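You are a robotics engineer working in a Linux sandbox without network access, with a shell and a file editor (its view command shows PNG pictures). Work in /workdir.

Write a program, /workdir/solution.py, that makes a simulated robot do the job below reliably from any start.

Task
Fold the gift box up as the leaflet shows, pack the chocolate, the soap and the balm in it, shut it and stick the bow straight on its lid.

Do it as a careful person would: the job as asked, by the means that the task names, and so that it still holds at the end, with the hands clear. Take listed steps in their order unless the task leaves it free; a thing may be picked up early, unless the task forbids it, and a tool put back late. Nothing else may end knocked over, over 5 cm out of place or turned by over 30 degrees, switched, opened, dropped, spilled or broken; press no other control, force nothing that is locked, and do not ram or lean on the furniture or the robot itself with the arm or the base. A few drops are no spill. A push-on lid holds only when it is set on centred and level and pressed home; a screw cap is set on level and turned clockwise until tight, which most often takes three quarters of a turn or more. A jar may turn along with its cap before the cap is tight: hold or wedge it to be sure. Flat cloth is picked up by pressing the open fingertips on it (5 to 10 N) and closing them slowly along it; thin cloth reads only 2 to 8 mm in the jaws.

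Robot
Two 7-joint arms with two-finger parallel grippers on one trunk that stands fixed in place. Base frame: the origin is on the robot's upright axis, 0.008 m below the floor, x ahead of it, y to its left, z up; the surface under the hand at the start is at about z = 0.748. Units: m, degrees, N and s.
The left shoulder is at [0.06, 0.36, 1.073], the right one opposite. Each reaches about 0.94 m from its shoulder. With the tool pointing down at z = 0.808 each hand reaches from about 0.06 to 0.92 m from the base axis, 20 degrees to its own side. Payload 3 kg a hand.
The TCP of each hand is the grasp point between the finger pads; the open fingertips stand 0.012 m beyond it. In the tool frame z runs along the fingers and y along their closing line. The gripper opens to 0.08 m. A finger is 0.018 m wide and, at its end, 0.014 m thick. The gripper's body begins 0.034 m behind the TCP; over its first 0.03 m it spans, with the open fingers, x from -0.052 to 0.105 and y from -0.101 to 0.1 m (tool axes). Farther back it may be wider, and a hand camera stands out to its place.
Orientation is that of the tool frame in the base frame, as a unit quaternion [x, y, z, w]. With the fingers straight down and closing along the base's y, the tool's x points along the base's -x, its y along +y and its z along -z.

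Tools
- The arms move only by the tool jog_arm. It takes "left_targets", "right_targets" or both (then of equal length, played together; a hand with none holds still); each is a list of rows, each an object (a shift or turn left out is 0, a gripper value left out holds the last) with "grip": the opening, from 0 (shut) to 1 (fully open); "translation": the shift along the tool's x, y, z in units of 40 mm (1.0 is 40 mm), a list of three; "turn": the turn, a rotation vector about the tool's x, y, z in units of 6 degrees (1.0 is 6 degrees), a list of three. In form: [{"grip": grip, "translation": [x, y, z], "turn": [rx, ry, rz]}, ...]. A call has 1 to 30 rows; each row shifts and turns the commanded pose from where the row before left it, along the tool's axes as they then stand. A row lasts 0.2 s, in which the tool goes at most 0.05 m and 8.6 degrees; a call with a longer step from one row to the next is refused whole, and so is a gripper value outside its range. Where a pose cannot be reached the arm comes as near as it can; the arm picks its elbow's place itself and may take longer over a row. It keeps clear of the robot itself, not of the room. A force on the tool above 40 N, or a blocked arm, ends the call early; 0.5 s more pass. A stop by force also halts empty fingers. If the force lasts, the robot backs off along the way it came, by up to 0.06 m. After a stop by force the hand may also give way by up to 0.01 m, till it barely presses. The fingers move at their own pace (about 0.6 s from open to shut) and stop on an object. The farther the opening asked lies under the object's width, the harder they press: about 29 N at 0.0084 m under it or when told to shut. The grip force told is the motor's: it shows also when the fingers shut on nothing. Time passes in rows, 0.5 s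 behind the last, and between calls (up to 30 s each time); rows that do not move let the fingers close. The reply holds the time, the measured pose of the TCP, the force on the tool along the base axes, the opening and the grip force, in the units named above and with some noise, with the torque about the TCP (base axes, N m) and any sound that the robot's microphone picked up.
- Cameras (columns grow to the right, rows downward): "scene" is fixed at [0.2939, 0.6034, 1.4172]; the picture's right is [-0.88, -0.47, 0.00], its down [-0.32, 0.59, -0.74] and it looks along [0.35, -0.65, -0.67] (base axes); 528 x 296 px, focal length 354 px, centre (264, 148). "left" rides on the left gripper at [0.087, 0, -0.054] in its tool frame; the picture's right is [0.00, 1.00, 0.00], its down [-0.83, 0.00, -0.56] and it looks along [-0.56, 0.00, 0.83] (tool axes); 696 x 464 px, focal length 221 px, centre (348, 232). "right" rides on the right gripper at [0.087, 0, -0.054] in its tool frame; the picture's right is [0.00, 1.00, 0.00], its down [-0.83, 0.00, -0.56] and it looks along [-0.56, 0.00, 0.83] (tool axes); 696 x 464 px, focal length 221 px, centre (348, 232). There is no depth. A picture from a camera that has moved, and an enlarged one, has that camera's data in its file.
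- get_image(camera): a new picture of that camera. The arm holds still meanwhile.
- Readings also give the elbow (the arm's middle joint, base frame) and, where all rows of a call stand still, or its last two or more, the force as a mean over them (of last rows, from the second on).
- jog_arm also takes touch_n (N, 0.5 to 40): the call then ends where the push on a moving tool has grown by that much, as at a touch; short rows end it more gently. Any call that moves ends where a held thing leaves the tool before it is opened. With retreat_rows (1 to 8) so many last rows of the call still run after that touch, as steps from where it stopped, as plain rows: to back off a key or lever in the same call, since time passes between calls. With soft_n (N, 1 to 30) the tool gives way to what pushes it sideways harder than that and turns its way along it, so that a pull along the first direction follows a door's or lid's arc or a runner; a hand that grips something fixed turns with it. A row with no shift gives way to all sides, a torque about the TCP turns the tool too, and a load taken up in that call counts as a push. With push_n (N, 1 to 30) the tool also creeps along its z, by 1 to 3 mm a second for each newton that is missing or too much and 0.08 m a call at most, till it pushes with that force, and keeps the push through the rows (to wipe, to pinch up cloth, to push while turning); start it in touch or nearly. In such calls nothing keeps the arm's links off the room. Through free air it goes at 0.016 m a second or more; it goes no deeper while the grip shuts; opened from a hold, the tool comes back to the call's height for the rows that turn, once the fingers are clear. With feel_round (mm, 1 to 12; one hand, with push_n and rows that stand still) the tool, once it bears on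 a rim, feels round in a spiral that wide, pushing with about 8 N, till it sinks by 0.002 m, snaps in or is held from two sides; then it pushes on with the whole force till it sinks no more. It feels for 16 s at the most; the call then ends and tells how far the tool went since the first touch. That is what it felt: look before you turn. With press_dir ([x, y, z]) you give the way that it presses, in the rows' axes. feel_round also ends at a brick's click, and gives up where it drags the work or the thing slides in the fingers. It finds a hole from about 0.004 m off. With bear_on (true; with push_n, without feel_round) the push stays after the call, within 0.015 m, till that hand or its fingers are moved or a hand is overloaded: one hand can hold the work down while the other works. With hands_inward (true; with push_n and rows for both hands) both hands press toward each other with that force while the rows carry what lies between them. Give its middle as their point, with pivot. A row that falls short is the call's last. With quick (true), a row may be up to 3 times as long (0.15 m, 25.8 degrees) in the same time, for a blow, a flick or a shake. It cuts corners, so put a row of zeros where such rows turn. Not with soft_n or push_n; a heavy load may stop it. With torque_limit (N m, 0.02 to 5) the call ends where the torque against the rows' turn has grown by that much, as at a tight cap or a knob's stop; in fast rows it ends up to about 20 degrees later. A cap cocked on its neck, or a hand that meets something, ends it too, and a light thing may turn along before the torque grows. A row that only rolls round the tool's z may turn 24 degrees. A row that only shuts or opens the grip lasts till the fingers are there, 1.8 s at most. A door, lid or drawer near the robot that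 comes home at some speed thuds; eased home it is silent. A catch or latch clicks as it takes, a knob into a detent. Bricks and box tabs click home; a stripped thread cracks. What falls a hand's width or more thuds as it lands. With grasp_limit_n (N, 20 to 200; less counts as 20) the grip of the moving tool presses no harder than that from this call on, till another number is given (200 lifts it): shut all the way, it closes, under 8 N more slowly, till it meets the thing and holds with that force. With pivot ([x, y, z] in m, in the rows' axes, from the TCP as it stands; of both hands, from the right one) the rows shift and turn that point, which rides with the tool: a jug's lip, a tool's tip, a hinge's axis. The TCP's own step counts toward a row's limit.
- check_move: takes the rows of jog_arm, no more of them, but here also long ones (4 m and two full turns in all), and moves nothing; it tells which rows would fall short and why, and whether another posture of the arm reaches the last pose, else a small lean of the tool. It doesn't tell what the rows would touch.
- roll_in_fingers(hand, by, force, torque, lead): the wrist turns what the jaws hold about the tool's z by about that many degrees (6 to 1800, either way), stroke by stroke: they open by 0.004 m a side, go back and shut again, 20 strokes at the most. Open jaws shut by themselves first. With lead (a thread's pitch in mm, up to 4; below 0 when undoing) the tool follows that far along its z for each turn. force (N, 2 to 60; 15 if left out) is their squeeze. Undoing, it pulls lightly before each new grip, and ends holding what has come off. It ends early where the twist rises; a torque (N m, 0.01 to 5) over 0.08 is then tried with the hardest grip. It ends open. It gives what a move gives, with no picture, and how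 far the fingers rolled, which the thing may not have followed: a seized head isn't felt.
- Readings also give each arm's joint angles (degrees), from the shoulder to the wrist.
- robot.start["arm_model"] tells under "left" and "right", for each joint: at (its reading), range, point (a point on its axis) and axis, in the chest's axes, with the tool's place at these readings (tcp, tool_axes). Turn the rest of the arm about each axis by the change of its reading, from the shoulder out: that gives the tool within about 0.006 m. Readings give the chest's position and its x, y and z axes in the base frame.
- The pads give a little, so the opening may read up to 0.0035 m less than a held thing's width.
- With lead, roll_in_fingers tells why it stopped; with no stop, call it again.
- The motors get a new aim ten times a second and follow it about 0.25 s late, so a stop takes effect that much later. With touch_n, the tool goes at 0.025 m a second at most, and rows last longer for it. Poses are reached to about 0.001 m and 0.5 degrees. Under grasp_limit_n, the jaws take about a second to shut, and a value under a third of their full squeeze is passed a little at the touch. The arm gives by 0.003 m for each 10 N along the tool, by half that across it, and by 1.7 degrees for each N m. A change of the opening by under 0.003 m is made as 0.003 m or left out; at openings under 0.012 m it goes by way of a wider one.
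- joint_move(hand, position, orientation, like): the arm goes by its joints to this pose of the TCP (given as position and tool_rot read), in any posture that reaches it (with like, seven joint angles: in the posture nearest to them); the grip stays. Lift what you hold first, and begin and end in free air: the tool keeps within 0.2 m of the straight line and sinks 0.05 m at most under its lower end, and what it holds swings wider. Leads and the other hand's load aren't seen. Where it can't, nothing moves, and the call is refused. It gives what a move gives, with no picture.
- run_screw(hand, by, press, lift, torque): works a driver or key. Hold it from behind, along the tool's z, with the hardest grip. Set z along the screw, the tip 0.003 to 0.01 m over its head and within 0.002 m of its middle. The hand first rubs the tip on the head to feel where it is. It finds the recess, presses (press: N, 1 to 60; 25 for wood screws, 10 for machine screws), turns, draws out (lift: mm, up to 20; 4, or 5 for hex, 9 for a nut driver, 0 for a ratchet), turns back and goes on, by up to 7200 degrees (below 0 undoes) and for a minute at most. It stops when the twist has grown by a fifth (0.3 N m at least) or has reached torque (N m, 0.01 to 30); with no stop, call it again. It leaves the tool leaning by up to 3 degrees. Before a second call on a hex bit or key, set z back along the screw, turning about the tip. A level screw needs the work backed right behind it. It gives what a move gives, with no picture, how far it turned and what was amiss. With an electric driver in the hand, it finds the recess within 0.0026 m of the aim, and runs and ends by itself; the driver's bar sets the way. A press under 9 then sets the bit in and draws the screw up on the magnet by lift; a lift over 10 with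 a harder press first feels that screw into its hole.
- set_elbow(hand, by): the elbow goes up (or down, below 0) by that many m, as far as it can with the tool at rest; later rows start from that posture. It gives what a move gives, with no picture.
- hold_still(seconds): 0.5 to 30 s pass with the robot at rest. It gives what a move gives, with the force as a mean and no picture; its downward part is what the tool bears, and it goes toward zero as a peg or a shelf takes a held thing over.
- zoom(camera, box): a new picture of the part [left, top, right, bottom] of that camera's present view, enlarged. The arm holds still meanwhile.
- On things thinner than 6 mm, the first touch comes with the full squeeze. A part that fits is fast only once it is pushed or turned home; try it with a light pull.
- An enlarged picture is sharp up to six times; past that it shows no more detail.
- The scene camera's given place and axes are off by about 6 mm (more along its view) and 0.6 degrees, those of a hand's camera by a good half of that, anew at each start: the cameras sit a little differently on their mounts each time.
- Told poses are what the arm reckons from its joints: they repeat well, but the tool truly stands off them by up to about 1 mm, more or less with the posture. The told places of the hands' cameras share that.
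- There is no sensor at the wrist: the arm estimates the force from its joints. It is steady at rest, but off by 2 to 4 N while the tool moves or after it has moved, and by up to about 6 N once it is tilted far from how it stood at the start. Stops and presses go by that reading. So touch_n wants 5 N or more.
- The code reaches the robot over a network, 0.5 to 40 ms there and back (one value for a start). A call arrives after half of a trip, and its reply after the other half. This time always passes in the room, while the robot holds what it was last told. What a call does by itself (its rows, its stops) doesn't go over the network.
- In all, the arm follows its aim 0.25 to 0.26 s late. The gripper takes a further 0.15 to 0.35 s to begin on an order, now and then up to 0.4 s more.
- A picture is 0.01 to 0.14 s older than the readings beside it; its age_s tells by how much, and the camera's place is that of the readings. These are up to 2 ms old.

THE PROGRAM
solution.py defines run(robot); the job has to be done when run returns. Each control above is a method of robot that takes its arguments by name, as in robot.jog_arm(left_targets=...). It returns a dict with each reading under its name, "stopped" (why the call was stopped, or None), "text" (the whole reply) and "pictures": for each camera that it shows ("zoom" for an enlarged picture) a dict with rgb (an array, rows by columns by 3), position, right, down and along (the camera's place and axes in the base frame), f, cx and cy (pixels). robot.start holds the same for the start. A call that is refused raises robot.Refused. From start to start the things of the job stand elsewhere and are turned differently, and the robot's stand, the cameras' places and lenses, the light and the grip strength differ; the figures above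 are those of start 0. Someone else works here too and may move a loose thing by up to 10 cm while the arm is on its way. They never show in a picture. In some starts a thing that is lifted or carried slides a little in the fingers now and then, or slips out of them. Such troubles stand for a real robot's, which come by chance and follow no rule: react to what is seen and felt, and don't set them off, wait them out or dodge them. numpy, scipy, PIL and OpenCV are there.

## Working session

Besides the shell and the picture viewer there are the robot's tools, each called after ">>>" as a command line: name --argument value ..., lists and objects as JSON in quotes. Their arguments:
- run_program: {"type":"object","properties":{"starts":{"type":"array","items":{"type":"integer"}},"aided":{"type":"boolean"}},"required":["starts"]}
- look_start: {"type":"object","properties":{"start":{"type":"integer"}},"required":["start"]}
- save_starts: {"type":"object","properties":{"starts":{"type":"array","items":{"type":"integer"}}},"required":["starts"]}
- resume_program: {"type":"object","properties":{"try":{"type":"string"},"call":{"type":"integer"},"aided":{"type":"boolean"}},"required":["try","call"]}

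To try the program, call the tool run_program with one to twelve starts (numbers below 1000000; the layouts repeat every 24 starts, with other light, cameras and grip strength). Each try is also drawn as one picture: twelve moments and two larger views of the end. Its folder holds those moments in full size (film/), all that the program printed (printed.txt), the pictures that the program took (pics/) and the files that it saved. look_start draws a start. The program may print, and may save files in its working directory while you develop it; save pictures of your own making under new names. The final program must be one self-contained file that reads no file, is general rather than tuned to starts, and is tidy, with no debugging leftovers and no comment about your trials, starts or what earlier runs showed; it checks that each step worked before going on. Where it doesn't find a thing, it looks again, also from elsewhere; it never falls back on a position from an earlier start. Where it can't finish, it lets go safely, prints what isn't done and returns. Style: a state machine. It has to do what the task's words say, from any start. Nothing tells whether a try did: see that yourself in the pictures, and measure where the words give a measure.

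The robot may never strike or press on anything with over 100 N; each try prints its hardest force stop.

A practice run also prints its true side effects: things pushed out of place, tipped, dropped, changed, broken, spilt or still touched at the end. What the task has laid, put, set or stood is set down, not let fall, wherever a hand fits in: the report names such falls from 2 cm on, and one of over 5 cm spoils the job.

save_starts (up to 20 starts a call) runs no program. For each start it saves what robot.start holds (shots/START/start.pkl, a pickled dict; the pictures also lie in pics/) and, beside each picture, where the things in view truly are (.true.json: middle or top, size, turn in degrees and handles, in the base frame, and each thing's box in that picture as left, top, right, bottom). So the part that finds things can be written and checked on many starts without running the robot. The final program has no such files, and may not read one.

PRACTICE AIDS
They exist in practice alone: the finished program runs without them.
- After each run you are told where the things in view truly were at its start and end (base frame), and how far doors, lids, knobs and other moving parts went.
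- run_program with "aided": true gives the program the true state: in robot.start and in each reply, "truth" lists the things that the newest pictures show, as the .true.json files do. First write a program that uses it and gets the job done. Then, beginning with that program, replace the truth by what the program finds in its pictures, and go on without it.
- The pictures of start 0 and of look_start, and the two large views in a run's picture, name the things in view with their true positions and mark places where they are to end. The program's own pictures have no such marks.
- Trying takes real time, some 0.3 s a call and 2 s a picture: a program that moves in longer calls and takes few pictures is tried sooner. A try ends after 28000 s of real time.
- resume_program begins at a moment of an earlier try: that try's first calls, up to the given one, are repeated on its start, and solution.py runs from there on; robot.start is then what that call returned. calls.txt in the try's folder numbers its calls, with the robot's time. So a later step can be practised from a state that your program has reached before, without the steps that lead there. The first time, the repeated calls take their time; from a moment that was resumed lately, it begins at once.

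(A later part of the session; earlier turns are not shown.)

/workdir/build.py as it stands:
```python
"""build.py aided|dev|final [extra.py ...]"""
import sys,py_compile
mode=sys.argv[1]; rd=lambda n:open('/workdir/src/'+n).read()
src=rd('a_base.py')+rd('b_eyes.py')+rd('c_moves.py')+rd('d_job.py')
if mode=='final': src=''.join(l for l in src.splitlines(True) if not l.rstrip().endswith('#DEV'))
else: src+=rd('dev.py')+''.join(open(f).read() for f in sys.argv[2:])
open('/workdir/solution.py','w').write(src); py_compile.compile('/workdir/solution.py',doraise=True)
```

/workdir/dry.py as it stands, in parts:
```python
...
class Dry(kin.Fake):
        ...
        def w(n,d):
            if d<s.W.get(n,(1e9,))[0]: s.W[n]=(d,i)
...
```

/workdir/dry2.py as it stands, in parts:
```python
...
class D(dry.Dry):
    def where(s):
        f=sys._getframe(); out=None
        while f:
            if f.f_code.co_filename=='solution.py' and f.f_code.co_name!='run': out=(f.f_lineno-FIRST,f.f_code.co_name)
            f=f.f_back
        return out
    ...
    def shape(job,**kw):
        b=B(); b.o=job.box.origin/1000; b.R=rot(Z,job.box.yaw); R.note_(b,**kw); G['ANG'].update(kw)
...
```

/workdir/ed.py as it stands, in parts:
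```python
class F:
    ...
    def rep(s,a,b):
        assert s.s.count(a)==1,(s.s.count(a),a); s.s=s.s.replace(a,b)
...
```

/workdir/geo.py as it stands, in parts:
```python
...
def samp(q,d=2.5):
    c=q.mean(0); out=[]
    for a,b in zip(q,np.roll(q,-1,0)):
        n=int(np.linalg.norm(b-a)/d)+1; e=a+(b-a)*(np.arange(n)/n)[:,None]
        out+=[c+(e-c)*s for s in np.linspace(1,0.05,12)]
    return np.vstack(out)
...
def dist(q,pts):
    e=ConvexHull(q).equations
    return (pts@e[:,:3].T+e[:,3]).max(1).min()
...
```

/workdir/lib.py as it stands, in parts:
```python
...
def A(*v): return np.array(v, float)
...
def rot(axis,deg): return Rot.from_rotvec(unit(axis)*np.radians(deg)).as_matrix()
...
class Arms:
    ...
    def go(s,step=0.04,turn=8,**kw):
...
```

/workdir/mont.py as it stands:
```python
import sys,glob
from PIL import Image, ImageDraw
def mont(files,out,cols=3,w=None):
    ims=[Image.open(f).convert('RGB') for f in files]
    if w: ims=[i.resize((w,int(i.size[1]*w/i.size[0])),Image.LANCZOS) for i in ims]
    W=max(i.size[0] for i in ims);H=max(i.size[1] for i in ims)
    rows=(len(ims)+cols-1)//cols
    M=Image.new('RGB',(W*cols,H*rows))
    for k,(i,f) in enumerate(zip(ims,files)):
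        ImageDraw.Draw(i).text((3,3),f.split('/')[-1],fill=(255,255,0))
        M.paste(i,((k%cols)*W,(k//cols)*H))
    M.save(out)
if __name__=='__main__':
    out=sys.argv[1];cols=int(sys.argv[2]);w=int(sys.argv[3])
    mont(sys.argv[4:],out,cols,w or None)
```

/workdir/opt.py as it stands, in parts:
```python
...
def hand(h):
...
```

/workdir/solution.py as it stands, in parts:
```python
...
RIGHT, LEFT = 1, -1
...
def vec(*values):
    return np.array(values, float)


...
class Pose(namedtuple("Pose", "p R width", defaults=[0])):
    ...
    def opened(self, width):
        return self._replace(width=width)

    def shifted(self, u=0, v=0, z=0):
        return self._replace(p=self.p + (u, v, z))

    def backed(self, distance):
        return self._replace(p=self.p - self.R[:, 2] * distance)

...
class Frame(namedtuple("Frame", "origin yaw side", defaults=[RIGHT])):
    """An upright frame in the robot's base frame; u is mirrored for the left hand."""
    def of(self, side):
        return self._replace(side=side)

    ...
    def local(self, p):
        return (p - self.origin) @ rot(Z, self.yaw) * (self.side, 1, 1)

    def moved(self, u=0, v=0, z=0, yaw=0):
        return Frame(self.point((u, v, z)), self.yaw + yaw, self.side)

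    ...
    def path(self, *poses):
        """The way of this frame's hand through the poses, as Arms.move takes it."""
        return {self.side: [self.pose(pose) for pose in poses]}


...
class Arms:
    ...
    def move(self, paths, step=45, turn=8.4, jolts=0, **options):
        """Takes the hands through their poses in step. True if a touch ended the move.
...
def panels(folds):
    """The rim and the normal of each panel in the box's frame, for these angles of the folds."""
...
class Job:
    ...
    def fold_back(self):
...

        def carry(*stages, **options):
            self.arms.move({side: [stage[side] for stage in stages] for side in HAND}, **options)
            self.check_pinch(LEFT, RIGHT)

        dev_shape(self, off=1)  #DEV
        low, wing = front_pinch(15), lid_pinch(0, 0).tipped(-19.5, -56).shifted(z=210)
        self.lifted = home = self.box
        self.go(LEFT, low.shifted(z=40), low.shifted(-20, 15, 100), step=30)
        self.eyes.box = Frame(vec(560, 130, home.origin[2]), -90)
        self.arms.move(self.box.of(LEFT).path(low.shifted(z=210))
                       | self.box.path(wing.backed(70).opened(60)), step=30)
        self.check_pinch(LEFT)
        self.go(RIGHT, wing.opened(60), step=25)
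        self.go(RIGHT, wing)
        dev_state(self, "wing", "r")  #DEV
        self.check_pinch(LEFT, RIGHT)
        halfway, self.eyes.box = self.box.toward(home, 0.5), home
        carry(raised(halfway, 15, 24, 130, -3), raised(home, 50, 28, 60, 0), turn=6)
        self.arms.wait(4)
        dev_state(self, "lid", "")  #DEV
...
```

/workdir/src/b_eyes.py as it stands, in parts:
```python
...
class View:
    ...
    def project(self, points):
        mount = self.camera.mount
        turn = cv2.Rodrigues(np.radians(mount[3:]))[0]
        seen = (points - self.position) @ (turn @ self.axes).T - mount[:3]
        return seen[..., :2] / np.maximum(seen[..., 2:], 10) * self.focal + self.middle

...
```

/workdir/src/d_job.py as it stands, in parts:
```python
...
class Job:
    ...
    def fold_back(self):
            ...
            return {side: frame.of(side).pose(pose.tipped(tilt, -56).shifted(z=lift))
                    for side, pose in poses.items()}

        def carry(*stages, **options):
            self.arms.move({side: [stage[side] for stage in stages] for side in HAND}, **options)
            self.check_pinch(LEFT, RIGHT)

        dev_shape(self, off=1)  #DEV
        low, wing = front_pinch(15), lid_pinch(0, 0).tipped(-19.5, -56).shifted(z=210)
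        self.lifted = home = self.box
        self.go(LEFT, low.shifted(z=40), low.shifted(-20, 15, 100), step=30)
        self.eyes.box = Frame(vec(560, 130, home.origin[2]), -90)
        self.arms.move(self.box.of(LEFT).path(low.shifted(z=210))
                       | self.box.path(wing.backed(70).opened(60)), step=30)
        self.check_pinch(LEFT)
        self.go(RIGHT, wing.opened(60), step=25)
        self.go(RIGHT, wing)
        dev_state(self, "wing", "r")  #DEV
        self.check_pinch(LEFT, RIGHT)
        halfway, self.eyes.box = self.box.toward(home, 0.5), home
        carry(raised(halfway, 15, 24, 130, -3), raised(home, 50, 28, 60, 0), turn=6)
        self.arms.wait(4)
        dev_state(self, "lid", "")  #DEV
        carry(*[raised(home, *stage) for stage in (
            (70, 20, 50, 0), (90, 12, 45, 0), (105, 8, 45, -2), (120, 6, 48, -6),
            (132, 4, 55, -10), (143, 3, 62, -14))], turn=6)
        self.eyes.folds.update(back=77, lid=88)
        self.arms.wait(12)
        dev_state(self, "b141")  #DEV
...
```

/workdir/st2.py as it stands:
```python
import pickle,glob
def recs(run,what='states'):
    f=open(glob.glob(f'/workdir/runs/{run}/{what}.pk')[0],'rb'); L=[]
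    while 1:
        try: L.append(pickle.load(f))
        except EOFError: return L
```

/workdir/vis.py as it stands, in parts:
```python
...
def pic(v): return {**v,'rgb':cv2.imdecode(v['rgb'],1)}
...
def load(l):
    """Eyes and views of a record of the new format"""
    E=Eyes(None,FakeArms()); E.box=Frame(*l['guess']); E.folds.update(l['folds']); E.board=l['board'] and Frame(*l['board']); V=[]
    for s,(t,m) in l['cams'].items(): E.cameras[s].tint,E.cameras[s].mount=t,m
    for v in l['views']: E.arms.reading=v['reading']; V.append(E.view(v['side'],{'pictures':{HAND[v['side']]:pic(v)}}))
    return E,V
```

```bash
cd /workdir && cat lk.py; cat dry2.py; python3 lk.py 066_start63:3r
```

```text
"""lk.py run:index[t] ... : looks with the fitted (or true) model drawn"""
import sys; from vis import *
out=[]
for a in sys.argv[1:]:
    run,j=a.split(':'); l=st2.recs(run,'looks')[int(j.strip('tr'))]; E,V=load(l)
    if 't' in j: E.box=tframe(l['truth']); E.folds=tfolds(l['ang'])
    elif l['what']=='box' and 'r' not in j:
        try: E.fit(V,l['expected'])
        except Setback: pass
    out+=[pic(v)['rgb'][...,::-1] for v in l['views']] if 'r' in j else show(E,V)
if len(out)%2 and len(out)>1: out.append(out[0]*0)
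cv2.imwrite('/workdir/tmp/m.png',np.vstack([np.hstack(out[i:i+2]) for i in range(0,len(out),2)]))
"""dry2.py STARTS.. : kinematic run of the aided build; prints warnings merged over the starts"""
import sys,pickle,os,inspect,collections
os.environ['OMP_NUM_THREADS']=os.environ['OPENBLAS_NUM_THREADS']='1'
import numpy as np
from lib import *
import kin,dry,ut
rd=lambda n:open('/workdir/src/'+n).read()
HEAD=rd('a_base.py')+rd('b_eyes.py')+rd('c_moves.py'); JOB=rd('d_job.py'); SRC=HEAD+JOB+rd('dev.py'); FIRST=HEAD.count('\n')
EDGE={0: (0.434, 0.0), 1: (0.452, 5.0), 2: (0.426, 2.5), 3: (0.452, -2.5), 4: (0.456, 7.0), 5: (0.48, -4.5), 6: (0.484, -2.25), 7: (0.476, -4.25), 8: (0.452, -2.5), 9: (0.43, -1.0), 10: (0.486, -6.0), 11: (0.462, 1.0), 12: (0.474, -2.75), 13: (0.49, -4.5), 14: (0.462, -1.5), 15: (0.484, -3.0), 16: (0.486, 0.75), 17: (0.454, -0.75), 18: (0.492, -3.25), 19: (0.47, -2.25), 20: (0.498, -2.5), 21: (0.466, 3.5), 22: (0.47, 6.0), 23: (0.426, 1.25)}
class D(dry.Dry):
    def where(s):
        f=sys._getframe(); out=None
        while f:
            if f.f_code.co_filename=='solution.py' and f.f_code.co_name!='run': out=(f.f_lineno-FIRST,f.f_code.co_name)
            f=f.f_back
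        return out
    def report(s,note):
        if note: s.W[note.split()[0][0]+'.SHORT']=(-1000*float(note.split()[-1]) if note[-1].isdigit() else -1,0)
        for n,(d,i) in s.W.items(): s.warn.append((s.where(),n,d))
    def joint_move(s,hand,position,orientation,like=None):
        q0=s.q[hand]; c=(A(*position),Rot.from_quat(orientation).as_matrix()); q1,e=dry.near(hand,*c,like); s.W={}
        for f in np.linspace(0,1,9)[1:]:
            s.q[hand]=q0+(q1-q0)*f; s.c[hand]=kin.fk(hand,s.q[hand])[:2]; s.check([hand])
        s.c[hand]=c; s.report('JM SHORT' if e>0.002 else ''); s.t+=3
        s.phases[hand].append({'at':s.where(),'like':tuple(like),'poses':[c],'q':[q1],'o':s.B and s.B.o}); return s.read()
    def check(s,hs,i=0):
        dry.Dry.check(s,hs,i)
        if sys._getframe(1).f_code.co_name=='jog_arm':
            for h in hs: s.phases[h][-1]['poses'].append(s.c[h]); s.phases[h][-1]['q'].append(s.q[h])
    def read(s):
        r=dry.Dry.read(s); r['text']='t: '+r['text'][3:]
        if sys._getframe(1).f_code.co_filename.endswith('dry.py'): r['text']+='\nheard: click'
        return r
def one(a):
    k,geom=a
    os.makedirs(f'/workdir/tmp/d{k}',exist_ok=True); os.chdir(f'/workdir/tmp/d{k}')
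    G={}; exec(compile(SRC,'solution.py','exec'),G)
    R=D(*dry.start([str(k)])); R.warn=[]; R.geom=geom; R.start.update({n:kin.ST[n] for n in('chest position','arm_model')}); R.phases={h:[{'at':(0,'start'),'like':None,'poses':[R.c[h]],'q':[R.q[h]]}] for h in kin.M}
    class B: pass
    def shape(job,**kw):
        b=B(); b.o=job.box.origin/1000; b.R=rot(Z,job.box.yaw); R.note_(b,**kw); G['ANG'].update(kw)
    G.update(DRY=True,dev_shape=shape,dev_state=lambda *a:0,dev_thing=lambda *a:0,dev_reading=lambda r:0)
    G['dev_truth'](R.start); E=G['Eyes']; tf=G['true_frame']; Fr=G['Frame']; packed={}
    class V: balance=lambda s:0
    def cal(s,*a): s.box=tf()
    def furn(s,v):
        o=s.box.origin; s.edge=Fr(A(EDGE[k][0]*1000+4,o[1],o[2]),EDGE[k][1]-90); s.board=tf('chocolate').moved(-43.5,69.5); s.board.origin[2]=o[2]
    def gift(s,v,n,around,reach):
        t=tf(n); t.origin[2]=G['TRUTH'][n]['foot_top_z'][0]*1000
        if n in packed: t=s.box.moved(*G['GIFTS'][n].place)
        if np.abs(t.origin-around)[:2].max()<reach: s.gifts[n]=t; return t
    E.view=lambda s,side:V(); E.overlay=E.calibrate=cal; E.find_furniture=furn; E.find_gift=gift; E.fit=lambda s,v,f:s.folds.update(f)
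    G['dev_thing']=lambda j,n:packed.update({n:1}); G['Job'].holds=lambda s,n:True; G['dev_end']=lambda j:0
    def stop(j): raise SystemError
    G['dev_setback']=stop
    try: G['run'](R)
    except SystemError: print(k,'setback in',G['STATE'][0])
    pass; return k,R.warn,R.t,R.phases
if __name__=='__main__':
    from multiprocessing import Pool
    geom='-g' in sys.argv; ks=[int(x) for x in sys.argv[1:] if x[0]!='-'] or range(24)
    res=Pool().map(one,[(k,geom) for k in ks]); W=collections.defaultdict(dict)
    for k,w,t,_ in res:
        for at,n,d in w: W[at,n][k]=min(d,W[at,n].get(k,99))
    L=collections.defaultdict(list)
    for (at,n),v in sorted(W.items()): k=min(v,key=v.get); L[at].append(f'{n}:{v[k]:.0f}'+(f'(s{k} x{len(v)})' if len(ks)>1 else ''))
    for at,l in L.items(): print(*at,*l)
    print('t',round(res[0][2])); pickle.dump({k:p for k,_,_,p in res},open('/workdir/tmp/phases.pkl','wb'))
```

View /workdir/runs/066_start63/film/03_57s.png

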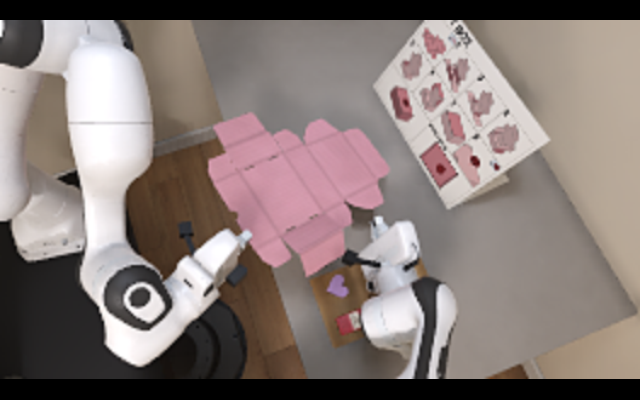

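View /workdir/runs/066_start63/film.png

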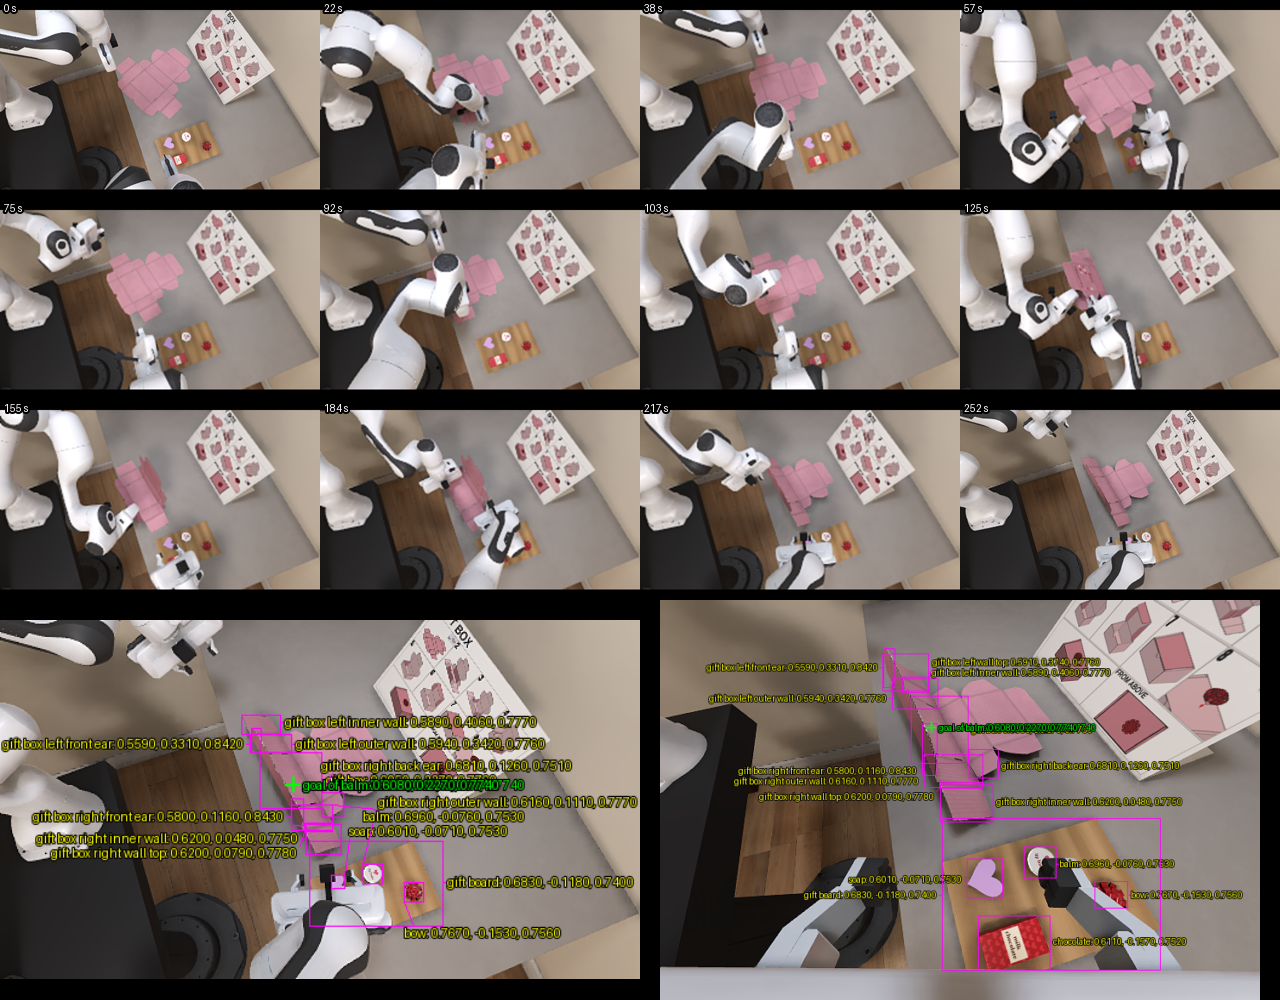

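```bash
cd /workdir && cat geo.py | head -60; cat dry.py | head -70
```

```text
"""clearance checker, box frame, mm. panels(angles) ; hand(p,R,w) ; clear(...) ; draw(...)"""
import numpy as np, cv2
from scipy.spatial import ConvexHull
from lib import A,unit,rot,X,Y,Z,frame
EAR=[(0,2.3),(48.5,2.3),(52.5,6),(52.5,42.5),(27,56.5),(0,58.5)]
WING=[(0,3),(22,12),(37,27),(52.5,50),(52.5,87),(0,106)]
def panels(**k):
    g=lambda n:k.get(n,0)
    P={}
    def add(n,o,a,b,pts): P[n]=np.array([o+a*x+b*y for x,y in pts])
    rc=lambda w,h:[(-w,0),(w,0),(w,h),(-w,h)]
    add('base',A(0,-56,0),X,Y,rc(85.7,112))
    for n,s in(('f',-1),('b',1)):
        R=rot(X,s*g(n)); d=R@Y*s; nn=R@Z; o=A(0,56*s,0)
        add(n,o,X,d,rc(83.5,60))
        for m,t in(('l',-1),('r',1)):
            e=np.radians(g(m+n+'e')); add(m+n+'e',o+X*83.5*t,X*t*np.cos(e)+nn*np.sin(e),d,EAR)
    o=o+d*60; R=rot(X,g('b')+g('lid')); d=R@Y; nn=R@Z
    add('lid',o,X,d,rc(77.5,110))
    for m,t in(('l',-1),('r',1)):
        e=np.radians(g(m+'w')); add(m+'w',o+X*77.5*t,X*t*np.cos(e)+nn*np.sin(e),d,WING)
    add('tuck',o+d*110,X,rot(X,g('b')+g('lid')+g('tuck'))@Y,[(-74,0),(74,0),(74,35),(68,49),(54,55),(-54,55),(-68,49),(-74,35)])
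    for m,t in(('l',-1),('r',1)):
        o=A(85.7*t,0,0); a=0
        for n,L,w0,w1 in(('o',60,56,56),('t',4.7,55,55),('i',59.5,54,51)):
            a+=np.radians(g(m+n)); d=X*t*np.cos(a)+Z*np.sin(a)
            add(m+n,o,Y,d,[(-w0,0),(w0,0),(w1,L),(-w1,L)]); o=o+d*L
    if 'T' in k:
        R,c=k['T']; P={n:(q-c)@R.T+c for n,q in P.items()}
    return P
def fr(*L): return np.array([(x,y,z) for z,x0,x1,y0,y1 in L for x in(x0,x1) for y in(y0,y1)],float)
def hand(p,R,w=0):
    H={}
    for n,s in(('f+',1),('f-',-1)):
        a=s*w/2
        H[n+'t']=fr((12,-9,9,a,a+s*14),(-6,-9,9,a,a+s*15))
        H[n+'k']=fr((-6,-9,9,a+s,a+s*15),(-25,-10.5,10.5,a+s,a+s*25),(-37,-10.5,10.5,a+s,a+s*25))
    H['body']=fr((-35,-19,19,-100,100),(-60,-26,26,-102,102),(-100,-31,31,-102,102),(-125,-31,31,-98,98))
    H['block']=fr((-48,-52,-30,-20,20),(-85,-52,-30,-20,20))
    H['cam']=fr((-48,72,106,-15,15),(-85,72,108,-15,15))
    H['brk']=fr((-62,25,72,-15,15),(-85,25,72,-15,15))
    H['wrist']=np.array([(46*np.cos(t),46*np.sin(t),z) for t in np.arange(12)*np.pi/6 for z in(-108,-260)])
    return {n:q@R.T+p for n,q in H.items()}
def samp(q,d=2.5):
    c=q.mean(0); out=[]
    for a,b in zip(q,np.roll(q,-1,0)):
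        n=int(np.linalg.norm(b-a)/d)+1; e=a+(b-a)*(np.arange(n)/n)[:,None]
        out+=[c+(e-c)*s for s in np.linspace(1,0.05,12)]
    return np.vstack(out)
def hs(q):
    h=ConvexHull(q); E={tuple(sorted((s[i],s[i-1]))) for s in h.simplices for i in range(3)}
    return np.vstack([q[a]+(q[b]-q[a])*np.linspace(0,1,25)[:,None] for a,b in E])
def dist(q,pts):
    e=ConvexHull(q).equations
    return (pts@e[:,:3].T+e[:,3]).max(1).min()
def clear(H,P=None,H2=None,lim=8,edge=-1e9):
    out=[]
    S={n:samp(q) for n,q in (P or {}).items()}
    S.update({'o.'+n:hs(q) for n,q in (H2 or {}).items()})
    for n,q in H.items():
"""dry.py RUN T | START : kinematic run of solution.py with clearance warnings (uses ex() notes for the box's shape)"""
import sys,pickle,os,inspect,numpy as np
from lib import *
import kin,geo
from scipy.spatial import ConvexHull
def near(h,p,R,like):
    q=np.clip(A(*like),kin.LIM[:,0]+1,kin.LIM[:,1]-1); p0,R0=kin.fk(h,q)[:2]; rv=Rot.from_matrix(R0.T@R).as_rotvec()
    for f in np.linspace(0.1,1,10): q,e=kin.step(h,q,p0+(p-p0)*f,R0@Rot.from_rotvec(rv*f).as_matrix(),n=8)
    F=kin.family(h,q,25); return F[np.argmin(((F-like)**2).sum(1))],e
def seg(a,b,c,d):
    s=np.linspace(0,1,12)[:,None]; return np.linalg.norm((a+(b-a)*s)[:,None]-(c+(d-c)*s)[None],axis=2).min()
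class Dry(kin.Fake):
    B=None; k={}; geom=True; out=print; lim=5; jlim=8
    def note_(s,B,**k):
        s.B=B; s.k={**s.k,**k}; s.P=geo.S(geo.panels(**{n:v for n,v in s.k.items() if v is not None})) if s.geom and not s.k.get('off') else {}
    def joint_move(s,hand,position,orientation,like=None):
        s.c[hand]=(A(*position),Rot.from_quat(orientation).as_matrix()); s.q[hand],e=near(hand,*s.c[hand],like)
        s.W={}; s.check([hand]); s.report('JM SHORT' if e>0.002 else ''); s.t+=3; return s.read()
    def jog_arm(s,**k):
        hs=[h for h in kin.M if k.get(h+'_targets')]; n=len(k[hs[0]+'_targets']); s.W={}; note=''
        for i in range(n):
            for h in hs:
                r=k[h+'_targets'][i]; assert np.linalg.norm(r['translation'])<=1.25 and (np.linalg.norm(r['turn'])<=8.6/6 or np.linalg.norm(r['turn'][:2])<1e-6),r
            note=kin.Fake.jog_arm(s,**{h+'_targets':k[h+'_targets'][i:i+1] for h in hs})['text'][4:] or note; s.t-=0.5; s.check(hs,i)
        s.t+=0.5; s.report(note); return s.read()
    def check(s,hs,i=0):
        def w(n,d):
            if d<s.W.get(n,(1e9,))[0]: s.W[n]=(d,i)
        for h in hs:
            m=np.minimum(s.q[h]-kin.LIM[:,0],kin.LIM[:,1]-s.q[h])
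            for j in np.where(m<s.jlim)[0]: w(f'{h[0]}J{j+1}',m[j])
        pt={h:kin.fk(h,s.q[h])[3] for h in kin.M}
        L={}
        for h in kin.M:
            p,R=s.c[h]; z=R[:,2]; q=pt[h]
            L[h]=[('fore',q[3],q[4],140),('wr',q[4],p-z*.21,80),('fl',p-z*.26,p-z*.1,65),('body',p-z*.07-R[:,1]*.08,p-z*.07+R[:,1]*.08,36),('cam',p-z*.067,p-z*.067+R[:,0]*.09,36)]
        if np.linalg.norm(s.c['left'][0]-s.c['right'][0])<0.45:
            d,n=min((seg(*x[1:3],*y[1:3])*1000-x[3]-y[3]-20*({x[0],y[0]}=={'fore','body'}),x[0]+'/'+y[0]) for x in L['left'] for y in L['right'])
            if d<0: w('arms.'+n,d)
        if s.B is None: return
        B=s.B
        for h in hs:
            d=(pt[h][4][2]-B.o[2])*1000-60
            if d<35 and (B.R.T@(pt[h][4]-B.o))[1]>-0.14: w(h[0]+'.wrist5/table',d)
        if not s.geom: return
        H={h:geo.hand(B.R.T@(s.c[h][0]-B.o)*1000,B.R.T@s.c[h][1],s.w[h]*1000) for h in kin.M}
        O={'o.'+n:geo.hs(q) for n,q in H['left' if hs[-1]=='right' else 'right'].items()} if np.linalg.norm(s.c['left'][0]-s.c['right'][0])<0.3 else {}
        for h in hs:
            for n,q in H[h].items():
                fin=n[0]=='f'; on=q[q[:,1]>-100]
                if len(on) and on[:,2].min()<(0 if fin else 12 if on[np.argmin(on[:,2]),0]<250 else 36): w(f'{h[0]}.{n}/table',on[:,2].min())
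                lo,hi=q.min(0)-s.lim,q.max(0)+s.lim; e=None
                for m,p in {**s.P,**(O if h==hs[-1] else {})}.items():
                    if fin and m in s.k.get('touch','').split(): continue
                    p=p[((p>lo)&(p<hi)).all(1)]
                    if len(p):
                        e=ConvexHull(q).equations if e is None else e
                        d=(p@e[:,:3].T+e[:,3]).max(1).min()
                        if d<(2 if fin else s.lim): w(f'{h[0]}.{n[:2] if fin else n}/{m}',d)
    def report(s,note):
        if s.W or note:
            ln=[f.lineno for f in inspect.stack(0) if f.filename=='solution.py' and f.lineno>s.first]
            s.out(f'L{ln[0]-s.first if ln else 0}',note,' '.join(f'{n}:{d:.0f}@{i}' for n,(d,i) in s.W.items()))
def load():
    src=open('/workdir/solution.py').read(); G={}; os.chdir('/workdir/tmp'); exec(compile(src,'solution.py','exec'),G)
    Dry.first=src[:src.index('#JOB')].count('\n'); return G
def start(a):
    if len(a)==2:
        import glob
        L=pickle.load(open(glob.glob(f'/workdir/runs/{a[0]}*/states.pkl')[0],'rb')); L=[r for r in L if r['t']<=float(a[1])+0.05]
```

```bash
cd /workdir && cat ed.py && python3 - <<'E'
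from ed import F
with F('d_job') as f:
    f.rep('''        self.go(LEFT, low.shifted(z=40), low.shifted(-20, 15, 100), step=30)
        self.eyes.box = Frame(vec(560, 130, home.origin[2]), -90)
''','''        self.eyes.box = Frame(vec(560, 130, home.origin[2]), -90)
        self.go(RIGHT, wing.backed(130).shifted(z=50).opened(60))
        self.arms.move(home.of(LEFT).path(low.shifted(z=40), low.shifted(-20, 15, 100)), step=30)
''')
E
cat > tmp/lift.py <<'E'
import sys; sys.path.insert(0,'/workdir')
import numpy as np, geo, dry2, kin, dry, json, glob
from scipy.spatial import ConvexHull
from lib import *
def one(k):
    out={}
    chk=dry2.D.check
    def check(s,hs,i=0):
        chk(s,hs,i); w=s.where()
        G=sys._getframe(); 
        while G.f_code.co_filename!='solution.py': G=G.f_back
        G=G.f_globals
        H={h:geo.hand(s.c[h][0]*1000,s.c[h][1],s.w[h]*1000) for h in kin.M}
        T=G['TRUTH']; z0=T['gift box']['centre'][2]*1000
        if w[1] not in('pick_gift','pack_gift'):
          bd=G['true_frame']('chocolate').moved(-43.5,69.5)
          for h in hs:
            for n,q in H[h].items():
                if q[:,2].min()-z0>45: continue
                p=geo.hs(q); m=(abs(bd.local(p)[:,:2])<(85,140)).all(1)
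                if m.any() and p[m,2].min()-z0<42: key=(w,h[0]+n+'/board'); out[key]=min(out.get(key,99),p[m,2].min()-z0)
        if w[1]=='fold_back' and s.w['right']>0.01 and not out.get('done'):
            low=G['front_pinch'](15); R=s.c['left'][1]@(np.diag([-1,1,1])@low.R@np.diag([1,-1,1])).T; o=s.c['left'][0]*1000-R@(low.p*(-1,1,1))
            tilt=-min(19.5,np.degrees(np.arcsin(max(o[2]-z0,0)/337)))
            for n,q in geo.panels(T=(rot(X,tilt),A(0,-56,0))).items():
                p=geo.samp(q)@R.T+o
                for m,hq in H['right'].items():
                    d=geo.dist(hq,p)
                    if d<20: key=(w,m+'/'+n); out[key]=min(out.get(key,99),d)
            out['seen']=1
        elif out.get('seen'): out['done']=1
    dry2.D.check=check
    dry2.one((k,False)); dry2.D.check=chk; out.pop('seen'); out.pop('done'); return out
if __name__=='__main__':
    from multiprocessing import Pool
    R=Pool().map(one,range(24)); keys=sorted({k for r in R for k in r})
    for k in keys:
        v={i:r[k] for i,r in enumerate(R) if k in r}; i=min(v,key=v.get); print(k,round(v[i]),f's{i} x{len(v)}')
E
time python3 tmp/lift.py; python3 dry2.py | grep -E "fold_back|grip_front"; python3 -c "
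import json;[print(t['name'],t['centre'],t.get('size'),t.get('foot_top_z')) for t in json.load(open(__import__('glob').glob('/workdir/shots/15/pics/*scene.true.json')[0])) if 'box ' not in t['name']]" 2>&1 | head
```

```text
class F:
    def __init__(s,n): s.p='/workdir/src/'+n+'.py'; s.s=open(s.p).read()
    def __enter__(s): return s
    def __exit__(s,t,*a):
        if t is None: open(s.p,'w').write(s.s)
    def rep(s,a,b):
        assert s.s.count(a)==1,(s.s.count(a),a); s.s=s.s.replace(a,b)
    def span(s,a,b,new):
        assert s.s.count(a)==1,(s.s.count(a),a); i=s.s.index(a); j=s.s.index(b,i) if b else len(s.s); s.s=s.s[:i]+new+s.s[j:]
((127, 'slide_blank'), 'rbody/board') 38 s2 x8
((137, 'slide_blank'), 'rbody/board') 40 s2 x9
((173, 'fold_back'), 'cam/ri') 15 s6 x24
((173, 'fold_back'), 'rbody/board') 30 s7 x23
((176, 'fold_back'), 'body/rw') 20 s21 x24
((176, 'fold_back'), 'cam/rbe') 12 s8 x24
((176, 'fold_back'), 'cam/ri') 14 s2 x24
((176, 'fold_back'), 'rbody/board') 27 s7 x22
((177, 'fold_back'), 'rbody/board') 27 s7 x19
((181, 'fold_back'), 'rbody/board') 30 s1 x19
((256, 'fold_ears'), 'rblock/board') 39 s0 x11
((261, 'fold_ears'), 'rwrist/board') 42 s0 x2
((272, 'fold_ears'), 'rbody/board') 38 s15 x9
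((281, 'raise_side'), 'rblock/board') 30 s0 x21
((281, 'raise_side'), 'rbody/board') 41 s0 x23
((281, 'raise_side'), 'rf+k/board') 25 s15 x14
((281, 'raise_side'), 'rf+t/board') 23 s6 x4
((281, 'raise_side'), 'rf-k/board') 29 s15 x10
((284, 'raise_side'), 'rblock/board') 32 s0 x20
((319, 'lock_side'), 'rf-k/board') 40 s1 x23
((319, 'lock_side'), 'rf-t/board') 25 s2 x23
((598, 'insert_wings'), 'rbody/board') 15 s8 x20
((602, 'insert_wings'), 'rbody/board') 22 s7 x18
150 grip_front lJ5:6(s7 x1)
151 grip_front lJ5:6(s7 x1)
172 fold_back lJ5:7(s7 x1)
184 fold_back rJ2:4(s5 x13) rJ7:0(s10 x4)
190 fold_back rJ2:5(s5 x10) rJ7:6(s10 x2)
198 fold_back lJ5:6(s7 x1)
Traceback (most recent call last):
  File "<string>", line 2, in <module>
    import json;[print(t['name'],t['centre'],t.get('size'),t.get('foot_top_z')) for t in json.load(open(__import__('glob').glob('/workdir/shots/15/pics/*scene.true.json')[0])) if 'box ' not in t['name']]
                                                                                                                                                                                                 ~^^^^^^^^
TypeError: string indices must be integers, not 'str'
real	1m14.311s
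user	2m21.031s
sys	0m0.797s
```

```bash
cd /workdir && python3 - <<'E'
import json,glob
for k in (15,8,7):
    d=json.load(open(glob.glob(f'/workdir/shots/{k}/pics/*scene.true.json')[0]))
    L=d if isinstance(d,list) else [v for v in d.values() if isinstance(v,list)][0]
    for t in L:
        if 'box ' not in t['name']: print(k,{a:b for a,b in t.items() if a in('name','centre','size','foot_top_z','yaw')})
E
sed -n '590,604p' src/d_job.py
```

```text
15 {'name': 'gift box', 'centre': [0.627, 0.254, 0.738], 'size': [0.171, 0.112, 0.002], 'yaw': -68.0, 'foot_top_z': [0.737, 0.739]}
15 {'name': 'chocolate', 'centre': [0.611, -0.157, 0.753], 'size': [0.042, 0.085, 0.016], 'yaw': -93.0, 'foot_top_z': [0.745, 0.761]}
15 {'name': 'soap', 'centre': [0.601, -0.071, 0.754], 'size': [0.054, 0.049, 0.018], 'yaw': -93.0, 'foot_top_z': [0.745, 0.763]}
15 {'name': 'balm', 'centre': [0.696, -0.076, 0.754], 'size': [0.046, 0.046, 0.017], 'yaw': -93.0, 'foot_top_z': [0.745, 0.762]}
15 {'name': 'bow', 'centre': [0.767, -0.153, 0.757], 'size': [0.047, 0.047, 0.022], 'yaw': -93.0, 'foot_top_z': [0.745, 0.768]}
15 {'name': 'gift board', 'centre': [0.683, -0.118, 0.741], 'size': [0.17, 0.28, 0.008], 'yaw': -93.0, 'foot_top_z': [0.737, 0.745]}
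8 {'name': 'gift box', 'centre': [0.588, 0.176, 0.743], 'size': [0.171, 0.112, 0.002], 'yaw': -76.0, 'foot_top_z': [0.742, 0.744]}
8 {'name': 'chocolate', 'centre': [0.544, -0.227, 0.758], 'size': [0.042, 0.085, 0.016], 'yaw': -113.0, 'foot_top_z': [0.75, 0.766]}
8 {'name': 'soap', 'centre': [0.564, -0.142, 0.759], 'size': [0.054, 0.049, 0.018], 'yaw': -113.0, 'foot_top_z': [0.75, 0.768]}
8 {'name': 'balm', 'centre': [0.652, -0.179, 0.758], 'size': [0.046, 0.046, 0.017], 'yaw': -113.0, 'foot_top_z': [0.75, 0.767]}
8 {'name': 'bow', 'centre': [0.692, -0.276, 0.761], 'size': [0.047, 0.047, 0.022], 'yaw': -113.0, 'foot_top_z': [0.75, 0.772]}
7 {'name': 'gift box', 'centre': [0.611, 0.29, 0.739], 'size': [0.171, 0.112, 0.002], 'yaw': -119.0, 'foot_top_z': [0.738, 0.74]}
7 {'name': 'chocolate', 'centre': [0.579, -0.146, 0.754], 'size': [0.042, 0.085, 0.016], 'yaw': -94.0, 'foot_top_z': [0.746, 0.762]}
7 {'name': 'soap', 'centre': [0.57, -0.059, 0.755], 'size': [0.054, 0.049, 0.018], 'yaw': -94.0, 'foot_top_z': [0.746, 0.764]}
7 {'name': 'balm', 'centre': [0.665, -0.065, 0.754], 'size': [0.046, 0.046, 0.017], 'yaw': -94.0, 'foot_top_z': [0.746, 0.763]}
7 {'name': 'bow', 'centre': [0.735, -0.143, 0.757], 'size': [0.047, 0.047, 0.022], 'yaw': -94.0, 'foot_top_z': [0.746, 0.768]}
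7 {'name': 'gift board', 'centre': [0.652, -0.107, 0.742], 'size': [0.17, 0.28, 0.008], 'yaw': -94.0, 'foot_top_z': [0.738, 0.746]}
        for shares in np.linspace(1 / 9, 1, 9).reshape(3, 3):
            self.both(*[wing_nip(lid + (140 - lid) * share, 69) for share in shares], step=10)
            dev_state(self, "roll")  #DEV
            dev_look(self, LEFT, RIGHT)  #DEV
        dev_shape(self, off=0, lid=53, lw=88, rw=88)  #DEV
        self.eyes.folds.update({"lid": 138, ("wing", LEFT): 88, ("wing", RIGHT): 88})
        self.both(wing_nip(140, 97), step=6)
        dev_shape(self, lid=75)  #DEV
        self.both(wing_nip(150, 97), wing_nip(162, 97), step=10)
        self.arms.wait(6)
        dev_state(self, "down")  #DEV
        dev_shape(self, off=1)  #DEV
        self.both(*[wing_nip(angle, 97) for angle in (150, 138, 122)], step=10)
        self.both(wing_nip(118, 170))
        dev_state(self, "off", "")  #DEV
```

```bash
cd /workdir && sed -i 's/shifted(z=210)/shifted(z=220)/g; s/raised(halfway, 15, 24, 130, -3)/raised(halfway, 15, 24, 135, -3)/' src/d_job.py && python3 dry2.py | grep -E "fold_back|grip_front|SHORT|setback|arms" ; python3 build.py dev
```

```text
150 grip_front lJ5:6(s7 x1)
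151 grip_front lJ5:6(s7 x1)
172 fold_back lJ5:7(s7 x1)
184 fold_back rJ2:3(s5 x13) rJ7:0(s10 x4)
190 fold_back rJ2:5(s5 x10) rJ7:6(s10 x2)
198 fold_back lJ5:6(s7 x1)
```

```bash
cd /workdir && sed -n '/^begin_bow/,$p' runs/066_start70/log.txt | cut -c1-140; python3 - <<'E'
import st2
L=st2.recs('066_start70','looks')
print({k:v for k,v in L[-1]['truth'].items() if 'bow' in k or 'goal' in k})
E
```

```text
begin_bow 528.2
inspect_lid 533.1
  fit#36 0.95 d[-1,0 y-0] err[0,-1,0 y-0]
  see#36 bow 0.21
seek_gift 535.1
  see#37 bow 0.96 err[0,-2 y0]
pick_gift 537.7
  see#38 bow 0.91 err[0,-1 y0]
  bow 545.1  | 0,1,0 y0 R[322,239,24]F[-1,2,-2]w46.1
lay_bow 546.0
   ! 547.7 stopped in row 5 (right hand): the held thing left the tool; the commanded pose is now the
SETBACK the bow is not in the hand
  last 550.4  | 0,1,0 y0 L[288,-41,230]F[3,-1,0]w79.9 R[20,0,88]F[0,1,-1]w0.0
let_go 550.4
begin_bow 557.3
inspect_lid 560.4
  fit#40 0.95 d[0,0 y0] err[0,-1,0 y-0]
  see#40 bow 0.25
seek_gift 562.3
  see#41 bow 0.96 err[0,-2 y0]
pick_gift 564.9
  see#42 bow 0.90 err[0,-1 y0]
  bow 572.0  | 0,1,0 y0 R[262,192,24]F[0,2,0]w46.1
lay_bow 572.9
  touch 578.2  | 0,1,0 y0 R[20,0,76]F[0,0,-1]w45.7
    bow 19,1,71 y25 t2
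inspect_lid 580.2
  fit#43 0.95 d[0,0 y-0] err[0,-1,0 y-0]
  see#43 bow 0.74 err[-1,-2 y0]
press_bow 581.2
  press 590.3  | 0,1,0 y0 R[20,1,94]F[5,-4,20]w0.0
  fit#44 0.95 d[0,1 y-0] err[0,-1,0 y-0]
  see#44 bow 0.73 err[-1,-2 y0]
END 595.8
    chocolate -32,7,9 y-1 t0
    soap 23,-18,10 y-2 t0
    balm 27,32,10 y10 t0
    bow 19,1,71 y25 t2
{'bow': {'name': 'bow', 'centre': [0.562, 0.113, 0.821], 'size': [0.047, 0.047, 0.022], 'yaw': -59.0, 'tilt': 2, 'foot_top_z': [0.808, 0.833]}}
```

```bash
cd /workdir && python3 - <<'E'
import st2,cv2,numpy as np
from vis import *
L=st2.recs('066_start70','looks'); out=[]
for j in (37,38,41,42,43,44):
    l=L[j]; E,V=load(l); v=V[-1]; c=v.project(vec(*l['truth']['bow']['centre'])*1000)
    im=pic(l['views'][-1])['rgb'][...,::-1]; r=int(40*221/np.linalg.norm(v.position-vec(*l['truth']['bow']['centre'])*1000))+5
    out.append(cv2.resize(cv2.getRectSubPix(np.ascontiguousarray(im),(2*r,2*r),tuple(map(float,c))),(400,400),interpolation=cv2.INTER_CUBIC))
cv2.imwrite('tmp/m.png',np.vstack([np.hstack(out[:3]),np.hstack(out[3:])]))
E
ls runs | head -5; ls runs/001*/pics | head -30
```

```text
003_start0
004_start0
005_start1
006_start19
007_start19ls: cannot access 'runs/001*/pics': No such file or directory
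```

View /workdir/tmp/m.png

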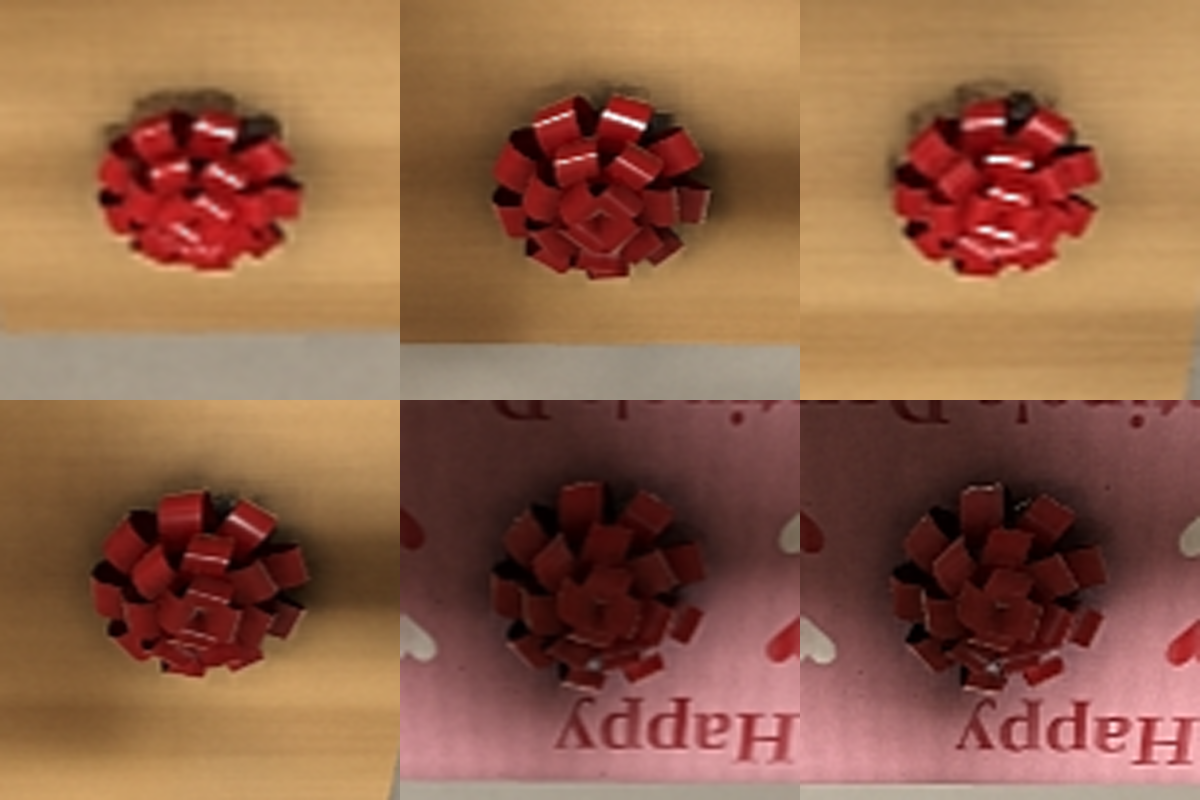

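```bash
cd /workdir && ls runs/003*/pics runs/004*/pics runs/005*/pics | grep -v json | tr '\n' ' '; ls pics | head -20; ls tmp/*.png | tr '\n' ' '
```

```text
runs/003_start0/pics: 000_left.png 000_right.png 000_scene.png 001_zoom.png 002_zoom.png 003_zoom.png 004_zoom.png 005_zoom.png 006_zoom.png 007_zoom.png 008_zoom.png 009_zoom.png 010_zoom.png 011_zoom.png 012_zoom.png  runs/004_start0/pics: 000_left.png 000_right.png 000_scene.png 002_left.png 003_zoom.png 004_zoom.png 005_zoom.png 006_zoom.png 007_zoom.png 008_zoom.png 009_right.png 010_zoom.png 011_zoom.png 012_zoom.png 013_zoom.png 016_left.png 017_zoom.png 018_zoom.png 019_zoom.png 020_zoom.png 021_zoom.png 022_zoom.png 023_zoom.png 024_zoom.png 025_zoom.png  runs/005_start1/pics: 000_left.png 000_right.png 000_scene.png 003_left.png 004_zoom.png 005_left.png 006_zoom.png 009_left.png 010_zoom.png 011_left.png 012_zoom.png 014_left.png 015_zoom.png 016_left.png 017_zoom.png tmp/all.png tmp/leaf.png tmp/m.png tmp/m2.png tmp/scenes0.png tmp/scenes1.png 
```

View /workdir/tmp/leaf.png

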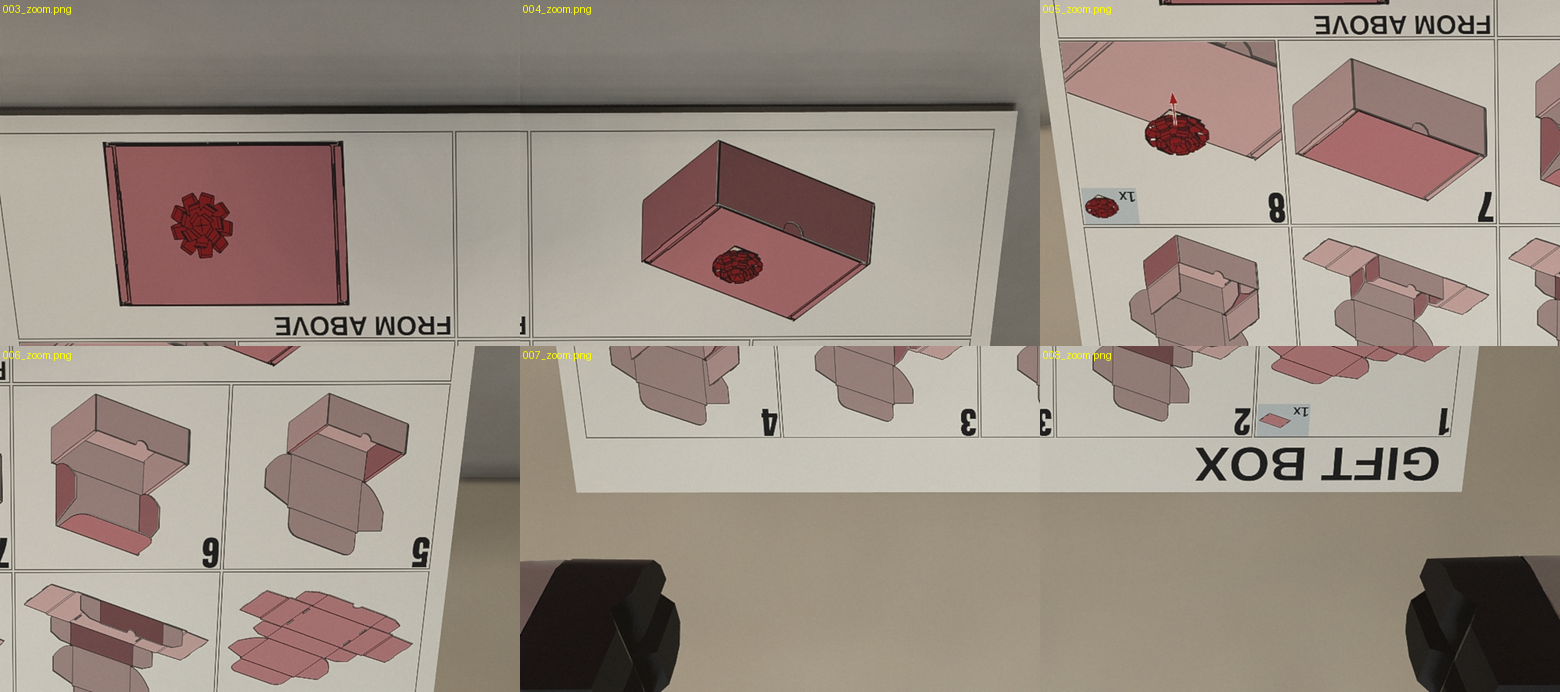

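```bash
cd /workdir && python3 mont.py tmp/m.png 6 200 runs/004_start0/pics/*_zoom.png
```

```text
(no output)
```

View /workdir/tmp/m.png

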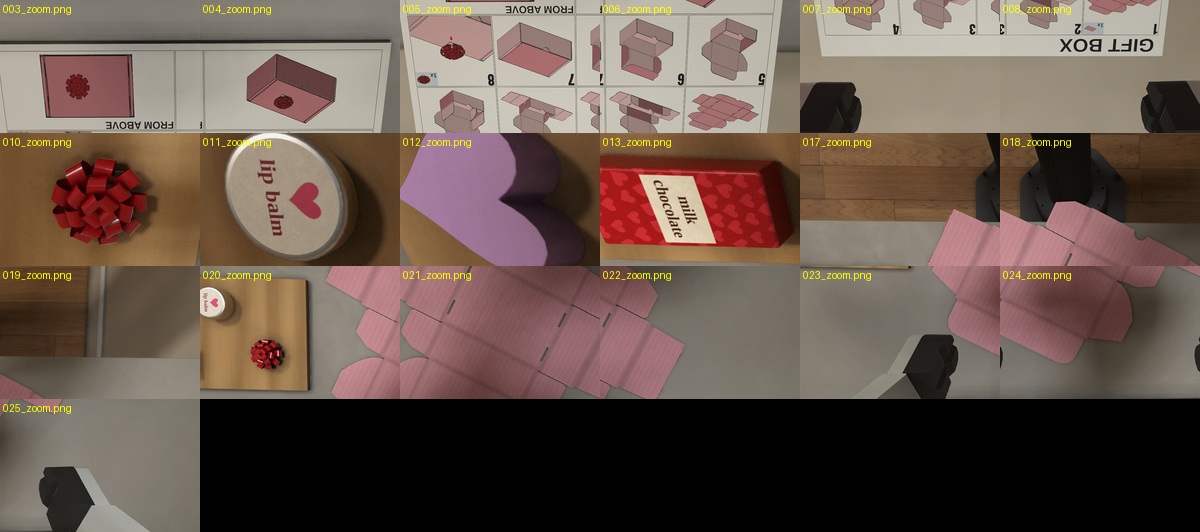

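```bash
cd /workdir && python3 - <<'E'
import cv2,numpy as np
P='runs/004_start0/pics/'
def crop(n,cx,cy,r):
    im=cv2.imread(P+n); h,w=im.shape[:2]
    return cv2.resize(cv2.getRectSubPix(im,(int(2*r*w),int(2*r*w)),(cx*w,cy*h)),(480,480),interpolation=cv2.INTER_CUBIC)[::-1,::-1]
a=[crop('003_zoom.png',202/520,225/346,.085),crop('004_zoom.png',218/520,265/346,.08),crop('005_zoom.png',137/520,128/346,.09),crop('010_zoom.png',.51,.5,.33)]
cv2.imwrite('tmp/m.png',np.vstack([np.hstack(a[:2]),np.hstack(a[2:])]))
E
```

```text
(no output)
```

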